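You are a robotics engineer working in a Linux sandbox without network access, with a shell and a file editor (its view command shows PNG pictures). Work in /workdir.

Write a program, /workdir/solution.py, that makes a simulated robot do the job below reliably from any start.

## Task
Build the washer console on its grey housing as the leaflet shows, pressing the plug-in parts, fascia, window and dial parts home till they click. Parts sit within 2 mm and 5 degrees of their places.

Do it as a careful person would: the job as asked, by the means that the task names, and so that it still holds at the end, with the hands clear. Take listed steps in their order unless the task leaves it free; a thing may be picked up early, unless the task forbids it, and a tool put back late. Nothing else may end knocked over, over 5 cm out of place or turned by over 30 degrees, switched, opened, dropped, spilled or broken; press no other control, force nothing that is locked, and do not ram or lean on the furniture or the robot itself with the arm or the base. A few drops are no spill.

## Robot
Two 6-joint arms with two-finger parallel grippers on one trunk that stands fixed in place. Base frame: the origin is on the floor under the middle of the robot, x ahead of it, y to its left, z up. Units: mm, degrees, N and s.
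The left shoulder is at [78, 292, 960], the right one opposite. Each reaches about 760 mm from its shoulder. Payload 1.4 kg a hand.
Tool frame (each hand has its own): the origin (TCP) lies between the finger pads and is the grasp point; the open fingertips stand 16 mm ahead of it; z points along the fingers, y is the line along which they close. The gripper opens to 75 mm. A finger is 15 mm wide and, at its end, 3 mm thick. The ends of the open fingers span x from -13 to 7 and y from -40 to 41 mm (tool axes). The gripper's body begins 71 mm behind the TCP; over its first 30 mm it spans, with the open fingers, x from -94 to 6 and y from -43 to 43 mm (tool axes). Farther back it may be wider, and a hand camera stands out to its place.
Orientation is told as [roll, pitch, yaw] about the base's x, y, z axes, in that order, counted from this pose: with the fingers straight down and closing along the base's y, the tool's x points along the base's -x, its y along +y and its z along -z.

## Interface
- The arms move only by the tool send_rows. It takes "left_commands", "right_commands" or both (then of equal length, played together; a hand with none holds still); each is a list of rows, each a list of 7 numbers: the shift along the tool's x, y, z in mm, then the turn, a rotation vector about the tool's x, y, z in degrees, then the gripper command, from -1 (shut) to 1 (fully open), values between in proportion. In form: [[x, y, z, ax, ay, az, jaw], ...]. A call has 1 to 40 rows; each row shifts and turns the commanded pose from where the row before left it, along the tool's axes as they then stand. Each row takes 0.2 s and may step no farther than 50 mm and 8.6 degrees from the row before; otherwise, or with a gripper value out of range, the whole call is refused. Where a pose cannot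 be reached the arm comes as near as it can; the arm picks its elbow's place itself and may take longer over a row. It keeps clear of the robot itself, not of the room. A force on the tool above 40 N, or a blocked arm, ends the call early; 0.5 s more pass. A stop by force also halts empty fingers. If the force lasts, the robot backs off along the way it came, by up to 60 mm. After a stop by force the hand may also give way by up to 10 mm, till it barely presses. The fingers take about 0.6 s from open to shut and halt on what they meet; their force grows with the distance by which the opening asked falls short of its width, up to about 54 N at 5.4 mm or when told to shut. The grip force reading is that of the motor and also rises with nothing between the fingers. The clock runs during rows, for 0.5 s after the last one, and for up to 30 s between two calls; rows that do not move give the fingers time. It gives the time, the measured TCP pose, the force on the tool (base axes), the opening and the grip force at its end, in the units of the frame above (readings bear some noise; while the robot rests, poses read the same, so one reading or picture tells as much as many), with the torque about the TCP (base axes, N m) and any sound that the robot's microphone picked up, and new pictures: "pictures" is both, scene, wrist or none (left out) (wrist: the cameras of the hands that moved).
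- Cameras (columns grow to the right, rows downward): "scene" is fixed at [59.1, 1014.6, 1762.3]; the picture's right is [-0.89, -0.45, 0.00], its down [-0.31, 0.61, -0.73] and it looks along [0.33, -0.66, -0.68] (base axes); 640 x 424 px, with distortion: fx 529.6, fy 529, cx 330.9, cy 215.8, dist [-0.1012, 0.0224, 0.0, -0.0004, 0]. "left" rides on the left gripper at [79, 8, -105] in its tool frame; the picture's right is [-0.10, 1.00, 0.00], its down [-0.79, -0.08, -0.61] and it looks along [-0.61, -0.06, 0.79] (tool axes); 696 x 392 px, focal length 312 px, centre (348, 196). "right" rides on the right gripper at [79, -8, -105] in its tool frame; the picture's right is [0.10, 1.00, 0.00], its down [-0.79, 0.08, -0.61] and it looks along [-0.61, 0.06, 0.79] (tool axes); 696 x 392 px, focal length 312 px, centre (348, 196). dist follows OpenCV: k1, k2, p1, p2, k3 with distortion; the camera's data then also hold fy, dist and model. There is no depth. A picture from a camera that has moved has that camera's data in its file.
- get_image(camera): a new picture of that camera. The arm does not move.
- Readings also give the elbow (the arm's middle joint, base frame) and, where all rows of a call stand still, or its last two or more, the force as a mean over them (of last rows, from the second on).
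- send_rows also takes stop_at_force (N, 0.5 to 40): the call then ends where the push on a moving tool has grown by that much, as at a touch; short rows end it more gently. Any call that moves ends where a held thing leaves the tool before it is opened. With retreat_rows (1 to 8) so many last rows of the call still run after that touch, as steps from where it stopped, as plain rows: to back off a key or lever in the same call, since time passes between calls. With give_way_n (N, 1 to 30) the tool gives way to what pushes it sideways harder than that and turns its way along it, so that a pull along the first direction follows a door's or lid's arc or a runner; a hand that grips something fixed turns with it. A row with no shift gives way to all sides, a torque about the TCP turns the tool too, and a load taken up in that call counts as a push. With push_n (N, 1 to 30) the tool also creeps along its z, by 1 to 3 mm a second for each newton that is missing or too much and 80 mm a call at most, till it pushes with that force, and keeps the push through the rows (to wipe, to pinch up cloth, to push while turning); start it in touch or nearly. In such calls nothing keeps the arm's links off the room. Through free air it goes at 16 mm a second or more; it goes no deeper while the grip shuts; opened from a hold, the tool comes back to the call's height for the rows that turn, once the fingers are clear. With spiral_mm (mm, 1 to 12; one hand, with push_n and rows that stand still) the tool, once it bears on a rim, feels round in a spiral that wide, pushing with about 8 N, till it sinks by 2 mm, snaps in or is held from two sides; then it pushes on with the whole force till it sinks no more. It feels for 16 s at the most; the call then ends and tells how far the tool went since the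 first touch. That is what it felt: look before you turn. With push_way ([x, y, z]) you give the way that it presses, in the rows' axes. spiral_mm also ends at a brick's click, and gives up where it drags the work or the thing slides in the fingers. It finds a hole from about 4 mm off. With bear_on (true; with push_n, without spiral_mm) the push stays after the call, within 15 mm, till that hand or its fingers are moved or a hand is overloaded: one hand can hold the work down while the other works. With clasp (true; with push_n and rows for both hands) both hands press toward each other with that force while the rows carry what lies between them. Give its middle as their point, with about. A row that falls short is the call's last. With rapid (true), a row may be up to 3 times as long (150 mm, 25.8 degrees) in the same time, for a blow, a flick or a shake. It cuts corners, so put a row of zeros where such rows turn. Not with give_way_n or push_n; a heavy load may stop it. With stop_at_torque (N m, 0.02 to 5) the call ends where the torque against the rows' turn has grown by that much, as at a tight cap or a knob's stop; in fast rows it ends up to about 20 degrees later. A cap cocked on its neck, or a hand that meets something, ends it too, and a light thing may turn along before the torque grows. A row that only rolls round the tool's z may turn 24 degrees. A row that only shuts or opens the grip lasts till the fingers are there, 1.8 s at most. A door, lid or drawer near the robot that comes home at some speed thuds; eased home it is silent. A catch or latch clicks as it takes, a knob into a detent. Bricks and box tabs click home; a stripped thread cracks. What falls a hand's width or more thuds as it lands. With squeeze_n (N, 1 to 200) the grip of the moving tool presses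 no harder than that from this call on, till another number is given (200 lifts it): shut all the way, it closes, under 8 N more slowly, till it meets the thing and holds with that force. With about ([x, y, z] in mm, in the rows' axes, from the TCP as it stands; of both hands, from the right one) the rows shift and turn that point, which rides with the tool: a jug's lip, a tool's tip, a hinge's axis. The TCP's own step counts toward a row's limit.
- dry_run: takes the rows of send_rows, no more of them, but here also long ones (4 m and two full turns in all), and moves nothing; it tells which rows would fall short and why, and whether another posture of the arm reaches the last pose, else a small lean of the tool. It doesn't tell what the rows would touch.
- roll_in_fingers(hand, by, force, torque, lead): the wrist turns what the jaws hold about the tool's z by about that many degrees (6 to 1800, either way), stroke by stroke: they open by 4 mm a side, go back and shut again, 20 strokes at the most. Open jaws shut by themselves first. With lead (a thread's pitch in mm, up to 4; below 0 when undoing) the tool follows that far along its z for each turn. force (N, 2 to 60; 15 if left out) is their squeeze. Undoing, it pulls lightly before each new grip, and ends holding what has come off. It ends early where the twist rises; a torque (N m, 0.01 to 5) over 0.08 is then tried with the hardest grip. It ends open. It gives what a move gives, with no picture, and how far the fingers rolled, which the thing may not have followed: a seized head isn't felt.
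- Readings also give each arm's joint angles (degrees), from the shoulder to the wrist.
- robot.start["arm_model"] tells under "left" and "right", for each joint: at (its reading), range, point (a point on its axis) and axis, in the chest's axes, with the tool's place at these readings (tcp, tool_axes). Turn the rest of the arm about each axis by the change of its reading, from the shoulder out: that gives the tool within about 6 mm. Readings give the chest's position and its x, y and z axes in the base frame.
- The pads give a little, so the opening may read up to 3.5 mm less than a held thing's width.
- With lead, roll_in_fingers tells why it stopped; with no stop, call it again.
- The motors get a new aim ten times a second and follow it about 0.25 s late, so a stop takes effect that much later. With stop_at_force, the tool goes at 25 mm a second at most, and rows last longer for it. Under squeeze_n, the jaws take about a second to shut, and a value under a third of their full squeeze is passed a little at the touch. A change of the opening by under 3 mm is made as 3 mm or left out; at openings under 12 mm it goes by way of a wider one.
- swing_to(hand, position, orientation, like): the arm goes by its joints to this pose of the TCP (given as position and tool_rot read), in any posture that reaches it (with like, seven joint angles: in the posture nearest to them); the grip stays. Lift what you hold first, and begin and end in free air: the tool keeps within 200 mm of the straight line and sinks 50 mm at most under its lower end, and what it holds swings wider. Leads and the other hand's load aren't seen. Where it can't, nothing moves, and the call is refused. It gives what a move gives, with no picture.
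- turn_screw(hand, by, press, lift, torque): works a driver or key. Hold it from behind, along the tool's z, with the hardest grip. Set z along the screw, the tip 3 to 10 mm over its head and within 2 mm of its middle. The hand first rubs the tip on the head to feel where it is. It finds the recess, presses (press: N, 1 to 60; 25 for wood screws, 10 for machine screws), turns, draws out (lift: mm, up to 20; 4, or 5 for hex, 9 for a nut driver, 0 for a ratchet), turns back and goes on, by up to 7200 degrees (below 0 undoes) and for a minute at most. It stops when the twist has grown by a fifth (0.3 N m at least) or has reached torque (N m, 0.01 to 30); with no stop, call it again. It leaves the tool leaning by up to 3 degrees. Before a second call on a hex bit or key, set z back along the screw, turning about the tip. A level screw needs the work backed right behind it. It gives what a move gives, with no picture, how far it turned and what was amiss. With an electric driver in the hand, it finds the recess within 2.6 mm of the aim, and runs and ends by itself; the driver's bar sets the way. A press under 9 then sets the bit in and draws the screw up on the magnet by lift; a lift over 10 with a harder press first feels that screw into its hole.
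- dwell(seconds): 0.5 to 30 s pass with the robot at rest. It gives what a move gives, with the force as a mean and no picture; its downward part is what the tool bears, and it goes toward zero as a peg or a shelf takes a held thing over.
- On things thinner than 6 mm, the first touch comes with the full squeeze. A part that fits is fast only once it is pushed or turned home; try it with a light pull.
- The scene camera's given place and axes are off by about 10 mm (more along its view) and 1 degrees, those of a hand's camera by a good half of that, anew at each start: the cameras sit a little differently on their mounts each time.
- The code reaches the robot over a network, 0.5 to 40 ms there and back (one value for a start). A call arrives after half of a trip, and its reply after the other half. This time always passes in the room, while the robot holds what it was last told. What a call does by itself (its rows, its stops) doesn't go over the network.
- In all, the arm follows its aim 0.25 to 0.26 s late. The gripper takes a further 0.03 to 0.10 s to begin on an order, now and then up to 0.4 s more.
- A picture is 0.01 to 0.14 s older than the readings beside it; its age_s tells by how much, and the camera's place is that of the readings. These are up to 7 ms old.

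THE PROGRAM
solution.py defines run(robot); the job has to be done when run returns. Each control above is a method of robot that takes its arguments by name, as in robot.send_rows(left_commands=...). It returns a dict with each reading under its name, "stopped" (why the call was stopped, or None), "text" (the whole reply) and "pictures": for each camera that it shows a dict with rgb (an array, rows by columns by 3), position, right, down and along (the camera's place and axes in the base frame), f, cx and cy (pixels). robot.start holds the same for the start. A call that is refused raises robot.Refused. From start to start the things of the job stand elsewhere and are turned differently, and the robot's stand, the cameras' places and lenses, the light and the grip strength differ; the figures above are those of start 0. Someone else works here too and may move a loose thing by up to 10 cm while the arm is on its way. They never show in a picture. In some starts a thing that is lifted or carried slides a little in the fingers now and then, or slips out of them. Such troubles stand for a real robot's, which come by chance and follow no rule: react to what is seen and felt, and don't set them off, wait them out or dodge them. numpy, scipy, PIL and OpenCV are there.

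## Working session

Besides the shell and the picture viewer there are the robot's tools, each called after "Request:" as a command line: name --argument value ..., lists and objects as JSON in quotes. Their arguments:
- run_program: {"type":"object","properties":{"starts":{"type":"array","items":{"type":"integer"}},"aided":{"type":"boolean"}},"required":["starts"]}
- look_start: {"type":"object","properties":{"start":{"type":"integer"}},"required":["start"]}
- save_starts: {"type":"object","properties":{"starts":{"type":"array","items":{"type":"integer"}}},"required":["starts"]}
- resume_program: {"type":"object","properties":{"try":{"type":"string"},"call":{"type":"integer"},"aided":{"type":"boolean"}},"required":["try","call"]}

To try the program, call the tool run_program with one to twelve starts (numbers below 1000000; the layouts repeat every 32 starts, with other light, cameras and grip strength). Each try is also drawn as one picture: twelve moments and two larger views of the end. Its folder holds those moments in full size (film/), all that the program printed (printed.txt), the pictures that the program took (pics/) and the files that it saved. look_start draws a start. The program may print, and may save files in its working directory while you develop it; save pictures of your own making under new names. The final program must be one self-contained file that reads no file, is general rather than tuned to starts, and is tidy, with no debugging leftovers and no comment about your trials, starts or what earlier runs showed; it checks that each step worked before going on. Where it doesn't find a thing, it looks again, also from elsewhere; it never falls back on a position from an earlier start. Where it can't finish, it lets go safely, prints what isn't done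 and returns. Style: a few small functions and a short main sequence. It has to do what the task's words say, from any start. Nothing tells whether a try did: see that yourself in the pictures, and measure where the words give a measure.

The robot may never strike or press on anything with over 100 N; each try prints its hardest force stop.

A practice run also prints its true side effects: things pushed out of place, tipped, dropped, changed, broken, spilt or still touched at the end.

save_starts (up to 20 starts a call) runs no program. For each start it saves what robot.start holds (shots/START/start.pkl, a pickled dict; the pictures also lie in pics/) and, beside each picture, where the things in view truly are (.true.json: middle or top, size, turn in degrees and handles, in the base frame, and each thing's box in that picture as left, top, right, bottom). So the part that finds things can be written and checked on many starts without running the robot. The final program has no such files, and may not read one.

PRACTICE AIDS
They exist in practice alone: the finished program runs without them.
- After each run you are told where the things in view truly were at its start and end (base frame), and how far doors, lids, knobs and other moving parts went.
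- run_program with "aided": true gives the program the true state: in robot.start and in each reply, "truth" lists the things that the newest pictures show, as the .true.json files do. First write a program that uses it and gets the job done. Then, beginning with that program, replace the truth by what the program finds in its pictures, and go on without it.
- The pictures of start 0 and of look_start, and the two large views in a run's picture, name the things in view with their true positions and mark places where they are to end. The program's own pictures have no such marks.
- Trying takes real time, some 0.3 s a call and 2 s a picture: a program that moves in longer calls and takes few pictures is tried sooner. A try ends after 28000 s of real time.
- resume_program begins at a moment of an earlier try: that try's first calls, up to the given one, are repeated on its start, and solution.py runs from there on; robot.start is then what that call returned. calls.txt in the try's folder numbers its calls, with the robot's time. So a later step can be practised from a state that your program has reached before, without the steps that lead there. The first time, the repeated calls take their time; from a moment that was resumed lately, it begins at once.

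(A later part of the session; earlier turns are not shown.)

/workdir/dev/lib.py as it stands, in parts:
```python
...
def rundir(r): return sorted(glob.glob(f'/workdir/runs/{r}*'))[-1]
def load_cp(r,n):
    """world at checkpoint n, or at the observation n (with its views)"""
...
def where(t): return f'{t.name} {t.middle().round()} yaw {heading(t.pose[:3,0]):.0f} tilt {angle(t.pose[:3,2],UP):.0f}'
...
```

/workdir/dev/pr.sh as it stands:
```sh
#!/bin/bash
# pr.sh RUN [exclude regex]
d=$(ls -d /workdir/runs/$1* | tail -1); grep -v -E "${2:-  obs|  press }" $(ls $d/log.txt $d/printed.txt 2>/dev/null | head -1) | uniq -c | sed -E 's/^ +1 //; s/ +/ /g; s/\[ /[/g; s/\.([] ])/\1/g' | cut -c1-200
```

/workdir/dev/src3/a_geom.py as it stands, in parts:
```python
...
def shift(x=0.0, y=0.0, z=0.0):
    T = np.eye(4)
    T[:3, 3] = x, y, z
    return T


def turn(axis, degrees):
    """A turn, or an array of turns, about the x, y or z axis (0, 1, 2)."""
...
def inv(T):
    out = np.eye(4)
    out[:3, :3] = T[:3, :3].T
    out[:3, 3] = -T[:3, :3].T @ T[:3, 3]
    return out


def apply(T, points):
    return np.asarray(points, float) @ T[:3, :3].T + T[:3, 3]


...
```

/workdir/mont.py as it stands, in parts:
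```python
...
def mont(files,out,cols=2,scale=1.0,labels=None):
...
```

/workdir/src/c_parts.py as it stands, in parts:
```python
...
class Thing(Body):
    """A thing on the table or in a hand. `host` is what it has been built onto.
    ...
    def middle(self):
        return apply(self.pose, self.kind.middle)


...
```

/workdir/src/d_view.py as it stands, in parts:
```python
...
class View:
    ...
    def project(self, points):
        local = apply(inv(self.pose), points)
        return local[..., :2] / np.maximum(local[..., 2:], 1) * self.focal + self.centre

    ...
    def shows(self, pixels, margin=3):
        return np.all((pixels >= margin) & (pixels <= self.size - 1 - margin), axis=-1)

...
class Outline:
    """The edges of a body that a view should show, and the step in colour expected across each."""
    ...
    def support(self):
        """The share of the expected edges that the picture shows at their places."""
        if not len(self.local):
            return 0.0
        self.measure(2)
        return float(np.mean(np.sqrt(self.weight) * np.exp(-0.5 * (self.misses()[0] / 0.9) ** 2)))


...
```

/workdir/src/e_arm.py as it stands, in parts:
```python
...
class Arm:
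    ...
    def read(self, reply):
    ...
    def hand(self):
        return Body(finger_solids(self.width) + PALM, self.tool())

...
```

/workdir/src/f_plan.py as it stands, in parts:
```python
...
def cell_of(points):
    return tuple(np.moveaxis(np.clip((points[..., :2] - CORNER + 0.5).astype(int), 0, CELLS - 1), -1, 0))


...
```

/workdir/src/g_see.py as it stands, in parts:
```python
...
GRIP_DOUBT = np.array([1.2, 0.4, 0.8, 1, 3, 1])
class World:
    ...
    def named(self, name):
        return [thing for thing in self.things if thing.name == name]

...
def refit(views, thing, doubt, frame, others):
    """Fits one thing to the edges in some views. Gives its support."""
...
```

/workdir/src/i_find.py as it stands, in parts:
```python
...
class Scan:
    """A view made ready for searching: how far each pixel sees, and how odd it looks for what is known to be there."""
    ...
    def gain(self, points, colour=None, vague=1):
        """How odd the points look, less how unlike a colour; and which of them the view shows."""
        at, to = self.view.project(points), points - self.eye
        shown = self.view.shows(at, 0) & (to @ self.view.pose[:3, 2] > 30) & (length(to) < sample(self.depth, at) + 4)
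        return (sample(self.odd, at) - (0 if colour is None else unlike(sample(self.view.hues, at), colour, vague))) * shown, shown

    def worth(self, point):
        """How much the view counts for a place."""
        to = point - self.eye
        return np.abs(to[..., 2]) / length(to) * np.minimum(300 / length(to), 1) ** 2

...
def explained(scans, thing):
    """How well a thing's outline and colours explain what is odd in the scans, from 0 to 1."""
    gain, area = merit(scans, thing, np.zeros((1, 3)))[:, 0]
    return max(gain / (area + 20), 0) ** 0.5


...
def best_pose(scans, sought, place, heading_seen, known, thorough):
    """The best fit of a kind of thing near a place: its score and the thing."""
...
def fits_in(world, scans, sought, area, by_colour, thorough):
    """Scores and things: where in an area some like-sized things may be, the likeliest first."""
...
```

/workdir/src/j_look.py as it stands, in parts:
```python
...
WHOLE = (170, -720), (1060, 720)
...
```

```bash
cd /workdir; dev/pr.sh 050_start111 | awk '$1>=780' | grep -v "clear way" | head -70
```

```text
 781 watcher [119.5 -210.6 126.5]
 783 guess 0.57 [0 0 0.1 0.2 0 0 ]
 783 load [0.5 0.1 -0.7 -0.1 -0.1 0 ] sup 0.57 base 0.39 w 12.60
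 786 lined [0.5 0.3 -0.8 1.1 -0.1 -0.1]
 789 misfit fit_in [0.2 1 ] [0.1 0.2 0.9 -0.5 0.1 -0.1]
 794 guess 0.64 [-0 0.7 0.4 1.8 0.2 -0 ]
 794 misfit is_seated [0.7 0.8] [0 0.7 0.6 1.9 0.3 -0 ]
 796 CHECKPOINT DONE red key cpu 304 real 1329 mem 646
 808 found blue key [259 -122 754] yaw 0 tilt 0 moved 1.3 0 best 0.41
 808 MOVE blue key left w 14 final leans 5 5
 814 there edges 0.51 share 0.89 moved [-0.5 0.1 0 ]
 820 there edges 0.37 share 0.85 moved [0.1 -0 0 ]
 824 shut 12.90
 826 taken w 12.90 in hand [-1 0 0 -0.1 -0.9 -0.2]
 830 watcher [-149.8 -260.9 125.7]
 832 guess 0.57 [-0 -0 0.1 -0 0.1 0 ]
 832 load [0.1 0 -0.5 -0.3 -0.9 -0 ] sup 0.59 base 0.48 w 12.90
 836 lined [0.4 0.4 -0.6 0.5 -0.4 -0.2]
 839 misfit fit_in [0.7 1.4] [-0.6 -0.4 1.4 0.2 0.1 0.3]
 844 guess 0.62 [0.1 0.1 0 0.5 -0.4 -0 ]
 844 misfit is_seated [0 -0] [-0 0 -0.1 0.8 -0.6 -0 ]
 846 CHECKPOINT DONE blue key cpu 322 real 1405 mem 646
 858 found grey key [210 -57 754] yaw 13 tilt 1 moved 0.7 0 best 0.42
 858 MOVE grey key left w 14 final leans 6 5
 864 there edges 0.38 share 0.69 moved [-0.1 -0.2 0 ]
 870 there edges 0.32 share 0.58 moved [0.1 -0.4 0 ]
 873 shut 12.90
 875 taken w 12.90 in hand [0.5 0 0.2 -0.3 -1.7 -0.1]
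 879 watcher [-149.4 -261.6 124.7]
 881 guess 0.59 [-0 0 0 0.1 0 0 ]
 881 load [0.8 -0 -0.8 -0.2 -0.7 -0 ] sup 0.59 base 0.48 w 12.60
 885 lined [0.4 0.3 -1.7 1 -0.2 -0.1]
 888 misfit fit_in [1.1 1.9] [-0.2 -1.1 1.8 -0.6 -0.3 0.2]
 893 guess 0.58 [-0.1 0.1 0.7 1.7 -0.6 0 ]
 893 misfit is_seated [0.2 1.1] [0.1 -0.2 0.9 2 -0.4 0 ]
 895 CHECKPOINT DONE grey key cpu 338 real 1477 mem 646
 906 found grey key [244 -242 754] yaw 20 tilt 1 moved 1.1 0 best 0.43
 906 MOVE grey key right w 14 final leans 11 10
 910 there edges 0.38 share 0.76 moved [-0.1 -1.1 0 ]
 917 there edges 0.31 share 0.52 moved [-0.5 -0.5 -0 ]
 919 shut 12.60
 921 taken w 12.60 in hand [-0.1 0.1 0.2 0.1 -0.9 -0 ]
 925 watcher [119.9 210.6 127.1]
 927 guess 0.63 [0.1 -1 3.9 0.7 -0.2 -0 ]
 927 load [0 0 -0.2 0.3 0.8 0.1] sup 0.47 base 0.47 w 12.60
 931 lined [-0.4 -1.9 0.6 -4.1 0.6 -0.1]
 934 misfit fit_in [2.4 6.2] [-2.4 0.3 6.1 0.7 0.1 -0.2]
 939 guess 0.54 [0.7 0.3 0.4 1.1 -1.6 0 ]
 939 misfit is_seated [0.8 0.6] [0.8 0.2 0.4 1.3 -1.5 -0 ]
 941 CHECKPOINT DONE grey key cpu 354 real 1545 mem 646
1019 SWEEP 18
1021 recovered
```

View /workdir/runs/050_start111/film.png

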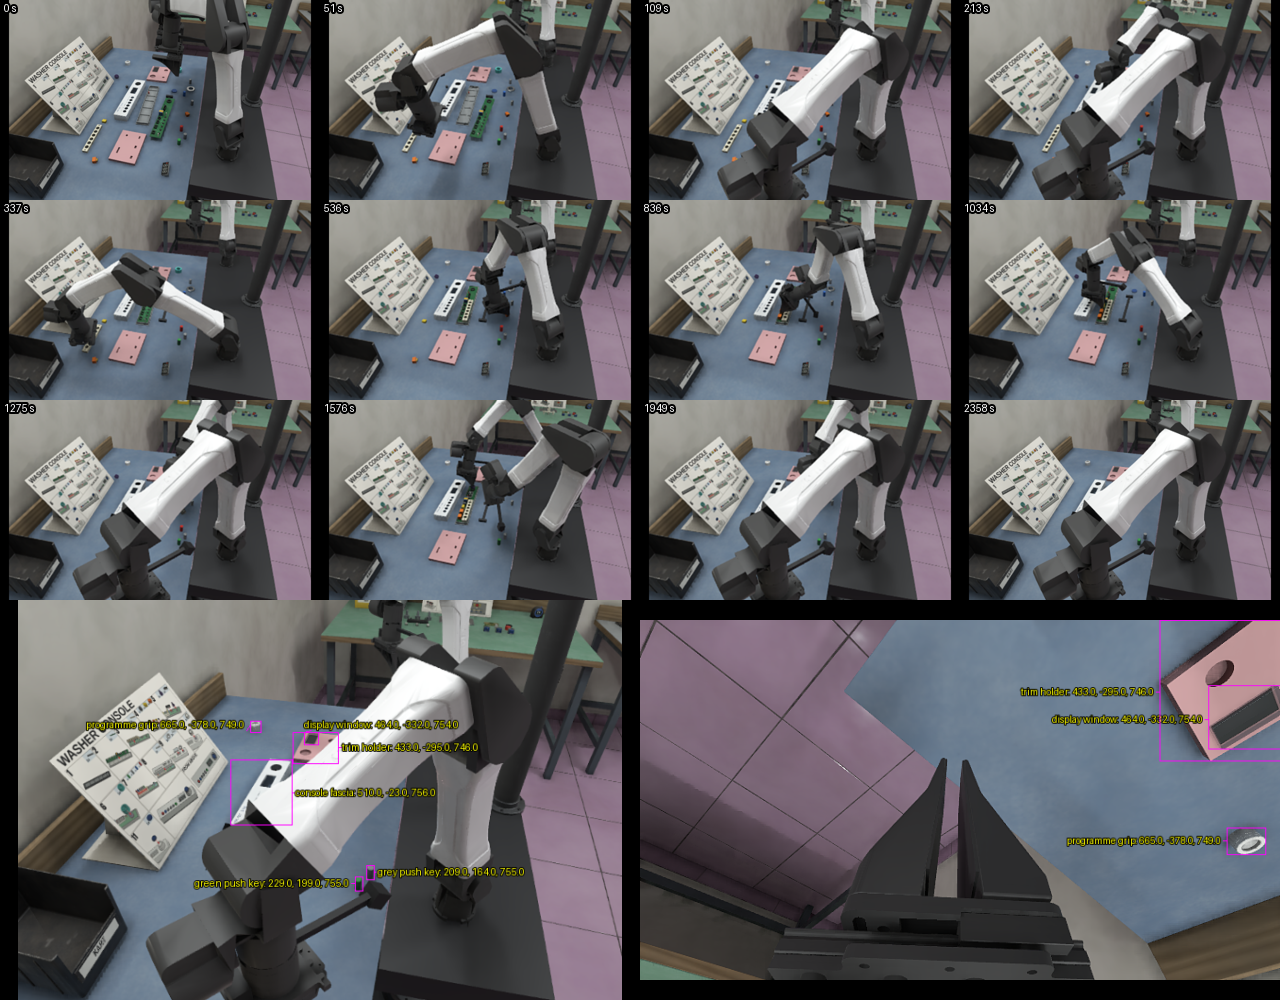

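```bash
cd /workdir; export OMP_NUM_THREADS=1; head -5 runs/050_start111/log.txt | cut -c1-300; cat > /tmp/z.py <<'E'
exec(open('/workdir/dev/lib.py').read())
run='050_start111'
cps=sorted(int(f.split('cp_')[1][:-4]) for f in glob.glob(rundir(run)+'/cp_*.pkl'))
for n in (cps[0],cps[-1]):
    w=load_cp(run,n); print(n,*[where(t) for t in w.things if 'key' in t.name],sep='\n  ')
print(sorted(int(f[-8:-4]) for f in glob.glob(rundir(run)+'/my/*.pkl') if int(f[-8:-4])>941))
print(w.table[cell_of(np.array([[209,164.],[229,199],[208,-58],[195,164],[190,164]]))])
E
python3 /tmp/z.py
```

```text
  62 SURVEY unknown [] fascia [511. -21. 756.] yaw -90 tilt 0 housing [418. -16. 749.] yaw -85 tilt 0 board [325.  61. 762.] yaw -91 tilt 3
  62 CHECKPOINT survey cpu 84 real 204 mem 623
  65       obs l drift [-0.6  0.  -0.3  0.2  0.1  0.1]
  68       obs l drift [ 0.5 -0.3  0.6 -0.1  0.   0.1]
  71       obs l drift [-0.1  0.6 -0.5 -0.  -0.2 -0.1]
62
  key frame [582. 256. 746.] yaw 93 tilt 0
  blue key [ 258. -121.  754.] yaw 13 tilt 1
  grey key [209. -57. 754.] yaw 10 tilt 1
  green key [229. 201. 754.] yaw -12 tilt 1
  grey key [ 243. -242.  754.] yaw 19 tilt 1
  red key [232. 126. 754.] yaw -46 tilt 0
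  grey key [327. -94. 747.] yaw 91 tilt 90
941
  key frame [406.  47. 756.] yaw -86 tilt 0
  blue key [403.  78. 767.] yaw -86 tilt 1
  grey key [405.  57. 767.] yaw -86 tilt 1
  green key [228. 202. 754.] yaw -14 tilt 1
  grey key [406.  36. 767.] yaw -86 tilt 0
  red key [402.  99. 767.] yaw -86 tilt 0
  grey key [328. -94. 747.] yaw 92 tilt 90
[945, 949, 953, 956, 960, 963, 966, 969, 972, 975, 978, 981, 984, 987, 990, 995, 998, 1001, 1004, 1007, 1010, 1013, 1016, 1019]
[ True  True  True  True  True]
```

```bash
cd /workdir; export OMP_NUM_THREADS=1; cat > /tmp/z.py <<'E'
exec(open('/workdir/dev/lib.py').read())
run='050_start111'
N=[945, 949, 953, 956, 960, 963, 966, 969, 972, 975, 978, 981, 984, 987, 990, 995, 998, 1001, 1004, 1007, 1010, 1013, 1016, 1019]
V=[load_cp(run,n).view for n in N]
w=load_cp(run,1019); t=[x for x in w.named('grey key') if not x.host][0]; known=[x for x in w.things if x is not t]
print([x.name for x in known])
scans=[Scan(v,known) for v in V]
c0=candidates
def candidates(scans,kind,points,usable,count,by):
    r=c0(scans,kind,points,usable,12,by); print([tuple(points[c][:2].astype(int).tolist()) for c,y in r]); print('usable',usable[(209-170)//2,(164+720)//2]); return r[:count]
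for bc in (True,False):
    print([(round(s,2),g and where(g)) for s,g in fits_in(w,scans,[t],WHOLE,bc,True)])
g=Thing('grey key',shift(209,166,740)); 
ims=[];labs=[]
for n,sc in zip(N,scans):
    p=sc.view.project(g.middle())
    if sc.view.shows(p) and apply(inv(sc.view.pose),g.middle())[2]>0:
        print(n,sc.worth(g.middle()),sc.gain(g.middle()[None,None]),explained([sc],g))
        x,y=p.astype(int); M=np.array([[4,0,150-4*x],[0,4,150-4*y]],float); ims.append(cv2.warpAffine(sc.view.rgb.clip(0,255).astype(np.uint8)[:,:,::-1].copy(),M,(300,300))); labs.append(str(n))
s,gg=best_pose(scans,t,np.array([209,166,740.]),0,known,True); print(s,gg and where(gg))
mont(ims,'/workdir/v/a.png',4,1,labs)
E
python3 /tmp/z.py
```

```text
['leaflet', 'bin', 'dial tray', 'fascia', 'housing', 'plug tray', 'board', 'key frame', 'capacitor', 'knob', 'relay', 'display', 'blue key', 'grey key', 'green key', 'grey key', 'light ring', 'relay', 'red key', 'buzzer', 'cap', 'rotor', 'bezel', 'window', 'board rest']
[(198, 166), (848, 434), (636, 408), (276, -582), (288, 580), (856, -394), (858, -394), (860, -394), (252, -584), (188, -586), (200, -582), (208, 576)]
usable True
[(np.float64(0.15), 'grey key [853. 431. 754.] yaw -0 tilt 0'), (np.float64(0.11), 'grey key [203. 166. 747.] yaw -101 tilt 90'), (np.float64(0.1), 'grey key [632. 412. 747.] yaw -179 tilt 90'), (np.float64(0.05), 'grey key [ 271. -585.  747.] yaw -121 tilt 90')]
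[(198, 166), (634, 408), (848, 434), (628, 442), (182, -586), (848, 410), (280, -586), (174, -212), (176, -212), (178, -212), (176, -186), (178, -186)]
usable True
[(np.float64(0.15), 'grey key [853. 431. 754.] yaw -0 tilt 0'), (np.float64(0.11), 'grey key [203. 166. 747.] yaw -101 tilt 90'), (np.float64(0.1), 'grey key [632. 412. 747.] yaw -179 tilt 90'), (np.float64(0.09), 'grey key [631. 446. 747.] yaw 2 tilt 89')]
945 0.2849400929881548 (array([[0.]], dtype=float32), array([[False]])) 0.0
953 0.23922116542246397 (array([[0.]], dtype=float32), array([[False]])) 0.0
956 0.32255261818091074 (array([[0.]], dtype=float32), array([[False]])) 0.0
963 0.1447368767928858 (array([[0.71]], dtype=float32), array([[ True]])) 0.6204132357009137
995 0.877060381879848 (array([[1.]], dtype=float32), array([[ True]])) 0.7795823877835956
1004 0.6716929159411738 (array([[0.]], dtype=float32), array([[False]])) 0.0
1007 0.2920157075836018 (array([[0.]], dtype=float32), array([[False]])) 0.0
0.4611534237769298 grey key [211. 165. 754.] yaw 0 tilt 0
```

View /workdir/v/a.png

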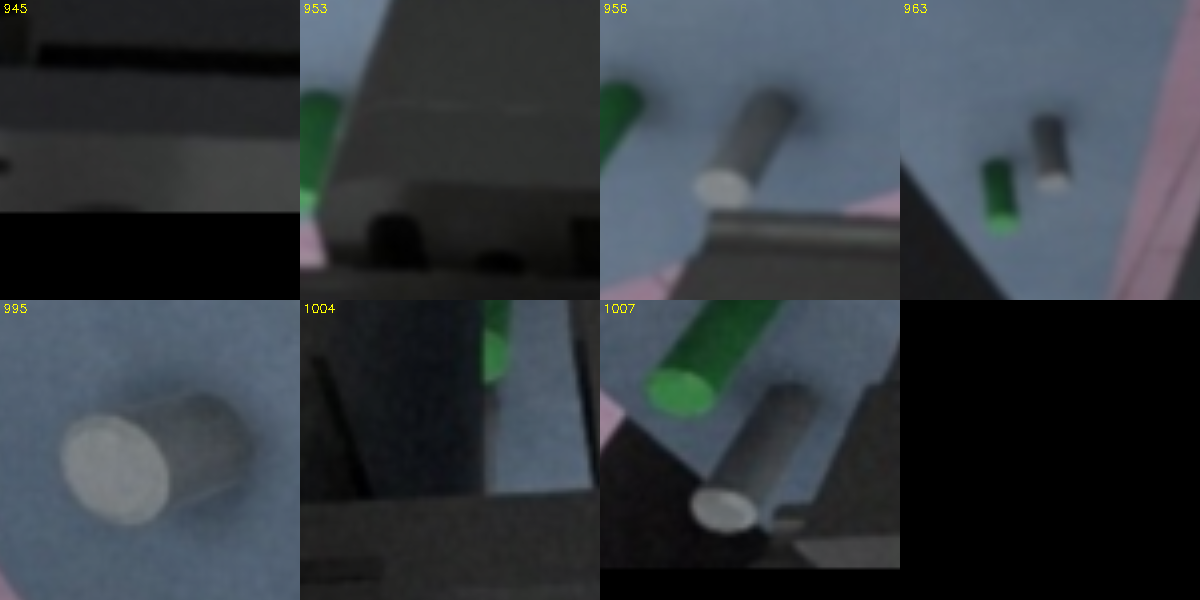

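```bash
cd /workdir; dev/pr.sh 050_start108 | awk '$1>=160 && $1<=260' | cut -c1-150; echo; dev/pr.sh 050_start109 | awk '$1>=1040 && $1<=1130' | cut -c1-150;  echo; dev/pr.sh 050_start110 | awk '$1>=1150 && $1<=1330' | cut -c1-150
```

```text
 162 misfit fit_in [0.6 0.4] [-0 0.5 0.2 -0.3 0 0 ]
 167 guess 0.64 [-0 -0 -0 -0.3 0 0 ]
 167 misfit is_seated [0.7 0.1] [-0.4 0.5 -0.2 -0.3 0.1 -0 ]
 169 CHECKPOINT DONE board cpu 116 real 349 mem 623
 180 found key frame [686 358 746] yaw 122 tilt 0 moved 0.2 0 best 0.80
 180 MOVE key frame left w 34 via [380 510] tilt 0 leans 45 45
 184 there edges 0.82 share 0.89 moved [-0.2 -0.6 -0 ]
 191 there edges 0.72 share 0.89 moved [0.2 -0.4 0 ]
 195 shut 21.50
 196 TROUBLE the key frame is not in the fingers
 199 recovered
 208 found key frame [693 358 746] yaw 152 tilt 0 moved 7.2 0 best 0.72
 208 MOVE key frame left w 22 via [380 486] tilt 0 leans 45 45
 212 there edges 0.86 share 0.85 moved [0.3 -1.1 -0 ]
 218 there edges 0.72 share 0.88 moved [0.4 -0.2 -0 ]
 220 shut 21.50
 222 taken w 21.50 in hand [-0.2 -0.2 -0.2 -0.3 0.1 0.1]
 225 guess 0.63 [-0 0 -0 -0 -0 -0]
 225 load [-0 0 0 -0.1 0 0.1] sup 0.64 base 0.53 w 21.50
 242 found key frame [380 487 746] yaw 150 tilt 0 moved 1.1 0 best 0.68
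 242 MOVE key frame left w 22 final leans 0 0
 246 there edges 0.71 share 0.89 moved [0.3 -0.5 -0 ]
 252 there edges 0.67 share 0.88 moved [-0.1 -0.1 -0 ]
 256 shut 21.50
 258 taken w 21.50 in hand [0.7 0 -0 0.4 -0.3 -0.2]
 260 TROUBLE no clear way for the right arm [242 -513 917] [270 118 854] [434 123 814] route route route none

1045 found bezel [597 -396 745] yaw 3 tilt 1 moved 0.8 0 best 0.54
1045 MOVE bezel right w 45 final leans 6 5
1049 there edges 0.68 share 0.85 moved [1.3 -0.9 0 ]
1056 there edges 0.65 share 0.83 moved [-0.1 0.1 0 ]
1060 shut 44.40
1062 taken w 44.40 in hand [-0.2 -0.7 -4.4 -1.8 -1.5 0.1]
1066 watcher [121.8 209.3 119.2]
1068 guess 0.66 [-0.1 0 -0 0 0.4 -0 ]
1068 load [-0.3 -0.2 0.4 -1.8 0.2 -0.2] sup 0.65 base 0.69 w 44.40
1068 TROUBLE the bezel has slid too far in the fingers
1071 put aside bezel
1076 guess 0.65 [0 -0.7 1.2 -1 0.4 -0.1]
1076 load [0.7 -0.3 -1.3 -0.6 0.9 -0.1] sup 0.63 base 0.55 w 44.40
1082 recovered
1091 found bezel [479 -79 745] yaw 0 tilt 0 moved 2.4 3 best 0.55
1091 MOVE bezel right w 45 final leans 0 0
1096 there edges 0.65 share 0.88 moved [-0.6 0.7 0 ]
1104 there edges 0.66 share 0.84 moved [0.2 -0.4 0 ]
1106 shut 43.80
1108 taken w 43.80 in hand [0.6 -0.1 1.2 0.4 -0.1 0.2]
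1113 watcher [-0.3 301.6 154.3]
1115 guess 0.67 [-0.1 -0 -0 -0.1 0.1 -0 ]
1115 load [-0.9 0.2 1.6 -0.6 -0.7 0 ] sup 0.64 base 0.65 w 43.80
1118 lined [-0.2 -0.6 -0.4 -0.2 0.6 0.4]
1122 lined [0.9 -0.7 -0.1 0.4 0 -0.2]
1125 misfit is_in_mouth [0.2 1.6] [-0.2 -0 1.5 -0.3 -0.3 -0.2]
1130 # snap 

1156 found bezel [347 -251 745] yaw 22 tilt 1 moved 0.6 0 best 0.45
1156 MOVE bezel right w 45 final leans 1 0
1160 there edges 0.66 share 0.88 moved [-0.2 0.1 0 ]
1167 there edges 0.69 share 0.83 moved [0.1 0.4 0 ]
1170 shut 43.60
1172 taken w 43.60 in hand [-0.1 -0.3 0.5 -0.5 0.6 0.1]
1176 watcher [61.5 233.4 117.9]
1178 guess 0.61 [-0.3 2 -2.6 2.4 -0.1 0.1]
1178 load [0.2 -0 -0.5 -0.1 0.6 0.1] sup 0.58 base 0.70 w 43.40
1181 lined [-0 -0.4 -0.3 -0.4 -0.4 -0.1]
1184 misfit is_in_mouth [2.5 5.5] [0.1 -2.5 5.3 0.8 -0 -0.1]
1187 guess 0.55 [0 -0 0 0 -0.1 -0.1]
1187 load [0 0 0 0.3 -0.6 0.1] sup 0.55 base 0.56 w 43.20
1195 lined [0.4 -1.9 -1.1 -0.1 0.1 0.1]
1198 misfit is_in_mouth [3.2 6.5] [-1.5 2.9 6.3 0.4 0.6 -0.1]
1201 guess 0.56 [0 -0 0 -0 0 -0]
1201 load [-0 -0 0 -0.1 -0.4 0 ] sup 0.55 base 0.59 w 43.20
1205 lined [-0.5 1.3 0.4 -0.2 -0.4 -0.2]
1208 misfit is_in_mouth [2.4 6.7] [-0 2.4 6.5 0.3 0.4 0 ]
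1211 guess 0.57 [-0.4 2.2 -2.9 2.9 0.1 -0 ]
1211 load [0 0.1 -0 0.2 -0.2 0.1] sup 0.55 base 0.62 w 43.00
1226 lined [0.9 -1.1 0 -0.2 -0.3 0 ]
1229 misfit is_in_mouth [2.4 5.2] [0.2 -2.4 5 -0.8 -0 0.1]
1232 guess 0.58 [-0.3 2 -2.8 2.6 0 -0 ]
1232 load [-0 -0 0.1 -0.4 -0.5 -0 ] sup 0.56 base 0.56 w 43.00
1239 lined [0.1 -0.1 0.5 -0.3 -0 0.2]
1242 misfit is_in_mouth [2.8 6.4] [-2.5 1.2 6.2 0.1 0.7 -0.2]
1245 guess 0.54 [0.1 -0.1 0.1 0 -0.3 -0.1]
1245 load [0.1 0 -0.2 0.5 -0.2 0.1] sup 0.55 base 0.57 w 43.00
1253 lined [0.9 2.1 0.1 0.4 -0.3 -0 ]
1256 misfit is_in_mouth [0.2 6.5] [-0.2 0.1 6.4 -0.4 0.1 -0.3]
1257 TROUBLE the bezel does not go in
1260 put aside bezel
1265 guess 0.63 [-0.2 0.1 -0.3 -0 0.6 0 ]
1265 load [-0.1 -0.1 0.3 -0.5 -0.7 -0 ] sup 0.64 base 0.54 w 42.80
1271 recovered
1283 found bezel [344 -211 745] yaw -0 tilt 0 moved 0.9 1 best 0.56
1283 MOVE bezel right w 45 final leans 0 0
1288 there edges 0.69 share 0.86 moved [-0.6 0.1 0 ]
1294 there edges 0.69 share 0.82 moved [-0.1 0 0 ]
1296 shut 43.80
1298 taken w 43.80 in hand [0.6 -0 -0.8 0.7 0.5 -0.1]
1303 watcher [-1.3 303.8 152.3]
1305 guess 0.68 [-0 0.1 -0.1 0.2 -0.1 0 ]
1305 load [-0.6 0.1 1.2 -0.1 -1.5 -0 ] sup 0.69 base 0.64 w 43.80
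1308 lined [-1.3 0.2 -2.2 -0.4 0.3 -0 ]
1311 lined [-0.4 0.4 -0.1 0.3 0.2 -0 ]
1314 misfit is_in_mouth [0.6 1.4] [-0.4 -0.4 1.3 -0.2 0.3 0 ]
1320 # snap 
1321 PRESS True
1324 CHECKPOINT DONE bezel cpu 492 real 2293 mem 637
```

```bash
cd /workdir; export OMP_NUM_THREADS=1; cat > /tmp/z.py <<'E'
exec(open('/workdir/dev/lib.py').read())
def case(run,n):
    w=load_cp(run,n); arm=[a for a in w.arms if a.held][0]; part=arm.held; eyes=[arm]+[a for a in w.arms if a is not arm and a.__dict__.get('view')]
    tool,swing=arm.tool(),min(12,250/part.kind.radius); before=part.pose
    others=[o for o in w.things if o is not part]+[a.hand() for a in eyes[1:] and eyes]; R=[]
    for x,z,p in itertools.product((0,-1,1),repeat=3):
        part.pose=tool@shift(5*x,0,5*z)@turn(1,swing*p)@arm.in_hand
        s=refit([a.view for a in eyes],part,GRIP_DOUBT*[2,1,2,1,2,1],tool,others)
        R.append((round(s,2),(inv(tool)@part.pose@inv(arm.in_hand))[:3,3].round(1).tolist(),[round(Outline(a.view,part,others).support(),2) for a in eyes]))
    print(run,n,part.name,'first',R[0],'best',max(R))
for c in [('047_start104',1070),('050_start111',927),('050_start110',1178),('050_start110',1211),('050_start110',1187),('047_start107',557),('037_start66',550),('038_start103',654),('037_start99',956)]: case(*c)
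E
python3 /tmp/z.py
```

```text
047_start104 1070 grey key first (0.41, [0.2, 0.0, -0.3], [0.54, 0.35]) best (0.51, [-4.4, -0.1, 7.0], [0.64, 0.51])
050_start111 927 grey key first (0.62, [2.1, 0.0, -3.6], [0.69, 0.66]) best (0.63, [2.2, 0.0, -3.8], [0.67, 0.71])
050_start110 1178 bezel first (0.57, [0.0, -0.0, -0.0], [0.71, 0.37]) best (0.64, [-1.1, 0.3, 2.6], [0.67, 0.63])
050_start110 1211 bezel first (0.54, [0.0, -0.0, -0.0], [0.64, 0.4]) best (0.62, [-1.2, 0.3, 2.9], [0.65, 0.62])
050_start110 1187 bezel first (0.54, [0.0, 0.0, -0.1], [0.66, 0.38]) best (0.54, [0.0, 0.0, -0.1], [0.66, 0.38])
047_start107 557 buzzer first (0.31, [-0.4, -0.0, -0.1], [0.34]) best (0.38, [3.3, -0.0, -0.8], [0.41])
037_start66 550 display first (0.58, [0.6, 0.1, -0.8], [0.58]) best (0.67, [0.3, 0.0, -0.4], [0.67])
038_start103 654 rotor first (0.43, [-1.0, 0.2, 0.7], [0.45]) best (0.47, [-2.9, 0.4, 3.9], [0.49])
037_start99 956 rotor first (0.63, [-2.5, 0.1, 2.7], [0.65]) best (0.67, [-2.9, 0.2, 3.2], [0.67])
```

```bash
cd /workdir; for f in runs/0{37,38,47,50}*/log.txt; do awk '/ MOVE /{name=$3; if($4=="key"||$4=="frame"||$4=="ring")name=$4} /misfit fit_in/{l=$0; gsub(/[\[\]]/," ",l); split(l,a," "); print name, a[4]"/"a[5]}' $f; done | sort | awk '{r[$1]=r[$1]" "$2} END{for(k in r) print k":"r[k]}'; echo; for f in runs/0{37,38,47,50}*/log.txt; do awk '/ MOVE /{name=$3; if($4=="key"||$4=="frame"||$4=="ring")name=$4} / guess /{g=$3} /misfit is_seated/{l=$0; gsub(/[\[\]]/," ",l); split(l,a," "); print name, a[5]"("g")"}' $f; done | sort | awk '{r[$1]=r[$1]" "$2} END{for(k in r) print k":"r[k]}'
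```

```text
rotor: 0.2/1.4 0.4/1.7 0.6/1.8 1.3/5.
window: 0.2/2.5 0.3/2.2 0.9/7.
display: 0.1/0.2 0.3/0.3 0.4/-0. 0.4/0.2 1./1.9 2.9/-2.6
cap: 0.3/2.4
relay: 0.5/5.6 0.6/1.6 0.6/5.1 0.6/5.2 0.6/5.2 1.1/2.9 1.2/5.5 1.2/5.6 1.3/5.4 1.5/5.7 1.7/1.8 1.9/2.6 2.5/5.2 2.8/1.9 2.9/5.4 4.5/2.2 5.4/6.1
key: 0./0.4 0.1/0.7 0.2/1. 0.2/1.3 0.2/1.5 0.2/1.6 0.3/0.6 0.3/1.6 0.4/1. 0.4/1.1 0.4/1.2 0.4/1.3 0.4/1.4 0.4/1.8 0.5/0.7 0.5/0.9 0.5/1. 0.5/1.1 0.5/1.1 0.5/1.9 0.5/1.9 0.5/1.9 0.5/2.5 0.6/0.6 0.6/0.9 0.6/1.2 0.6/1.5 0.6/1.6 0.7/1.2 0.7/1.3 0.7/1.4 0.7/1.4 0.7/1.4 0.7/1.4 0.7/1.5 0.7/1.8 0.7/2.3 0.8/0.7 0.8/1.3 0.8/1.6 0.8/1.8 0.8/2.9 0.9/-0.1 0.9/0.3 0.9/1.2 0.9/1.9 0.9/1.9 0.9/2.6 1./0.9 1./1. 1./1.2 1./1.4 1./1.8 1./2.4 1.1/1. 1.1/1.8 1.1/1.9 1.1/2.3 1.1/3.5 1.2/1.1 1.2/1.2 1.2/1.6 1.2/1.8 1.2/1.8 1.2/2.3 1.2/2.6 1.3/1.3 1.3/1.6 1.6/1. 1.6/1.2 1.6/1.4 1.6/2. 1.6/2.6 1.6/3.4 1.6/9.6 2.4/6.2 2.7/9.7 2.9/9.7 3.7/10.4 4.2/10.5 5.9/11.4
capacitor: 0.9/5.2 1.2/5. 1.2/5.4 1.8/5.8
board: 0.3/-0.1 0.3/0.1 0.5/0. 0.5/0.3 0.5/0.4 0.6/0.1 0.6/0.1 0.6/0.4 0.6/0.4 0.7/-0. 0.7/0. 0.7/0.1 0.7/0.2 0.7/0.3 0.8/0.7 4.2/11.4 4.6/11.1 5.6/11.6 6.5/11.6 7.1/11.4 7.5/10.9 7.7/11.2 7.7/11.4 8.7/11.5 9.1/11.4 9.5/11.4 9.6/11.5
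fascia: 0.5/2.3 0.7/2.3
bezel: 0.4/4.3 2./5.4
ring: 0.4/1.5 0.6/2.3 0.9/-0.4 0.9/0.6 0.9/1.3 1./0. 1./0.9 1.1/-0.3 1.4/0.1 1.4/0.7 1.4/1. 1.4/1.1 1.6/0.2
frame: 0.1/0.4 0.1/2.8 0.1/2.9 0.2/0.4 0.3/0.1 0.3/0.2 0.3/0.2 0.3/1.7 0.4/-0.1 0.4/0.1 0.4/0.2 0.4/0.2 0.4/0.3 0.4/2.4 0.5/0.9 0.5/3. 0.6/0.4 0.8/3.9 1./3.1 4./16.2 4.3/16.2 4.4/16.4
knob: 1.4/2.6
buzzer: 0.2/2.1 0.3/2.1 1.5/5.9 1.6/3.7 2.6/6.5

key: -0.(0.62) -0.1(0.56) 0.1(0.57) 0.2(0.60) 0.2(0.63) 0.2(0.71) 0.3(0.53) 0.3(0.59) 0.4(0.37) 0.4(0.40) 0.4(0.45) 0.4(0.59) 0.4(0.59) 0.5(0.48) 0.5(0.51) 0.5(0.51) 0.5(0.59) 0.5(0.63) 0.5(0.66) 0.5(0.68) 0.6(0.54) 0.6(0.59) 0.6(0.60) 0.6(0.61) 0.6(0.62) 0.6(0.65) 0.6(0.69) 0.7(0.41) 0.7(0.54) 0.7(0.62) 0.7(0.62) 0.8(0.36) 0.8(0.51) 0.8(0.52) 0.8(0.55) 0.8(0.61) 0.8(0.64) 0.8(0.64) 0.8(0.65) 0.8(0.70) 0.9(0.40) 0.9(0.47) 0.9(0.48) 0.9(0.52) 0.9(0.53) 0.9(0.54) 0.9(0.61) 0.9(0.63) 0.9(0.67) 0.9(0.69) 1.(0.49) 1.(0.52) 1.(0.52) 1.(0.58) 1.1(0.42) 1.1(0.45) 1.1(0.48) 1.1(0.56) 1.1(0.57) 1.1(0.58) 1.1(0.61) 1.2(0.45) 1.2(0.48) 1.2(0.48) 1.2(0.50) 1.2(0.53) 1.2(0.63) 1.2(0.66) 1.3(0.47) 1.3(0.67) 1.4(0.45) 1.4(0.56) 1.5(0.48) 1.6(0.38) 7.1(0.39)
board: -0.(0.61) -0.(0.63) -0.(0.64) -0.1(0.59) -0.1(0.60) -0.1(0.64) -0.1(0.65) -0.1(0.68) 0.1(0.57) 0.1(0.62) 0.1(0.62) 0.1(0.64) 0.2(0.63) 0.2(0.64) 0.3(0.62)
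ring: 0.(0.39) 0.1(0.42) 0.2(0.32) 0.3(0.50) 0.4(0.53) 0.5(0.56) 0.6(0.48) 0.7(0.43) 0.7(0.58) 0.8(0.35) 0.8(0.63) 1.(0.57) 1.3(0.56)
frame: -0.(0.74) -0.(0.76) -0.(0.82) -0.(0.84) -0.1(0.78) -0.1(0.78) -0.1(0.81) 0.(0.78) 0.(0.79) 0.1(0.71) 0.1(0.76) 0.1(0.82) 0.1(0.83) 0.2(0.86)
```

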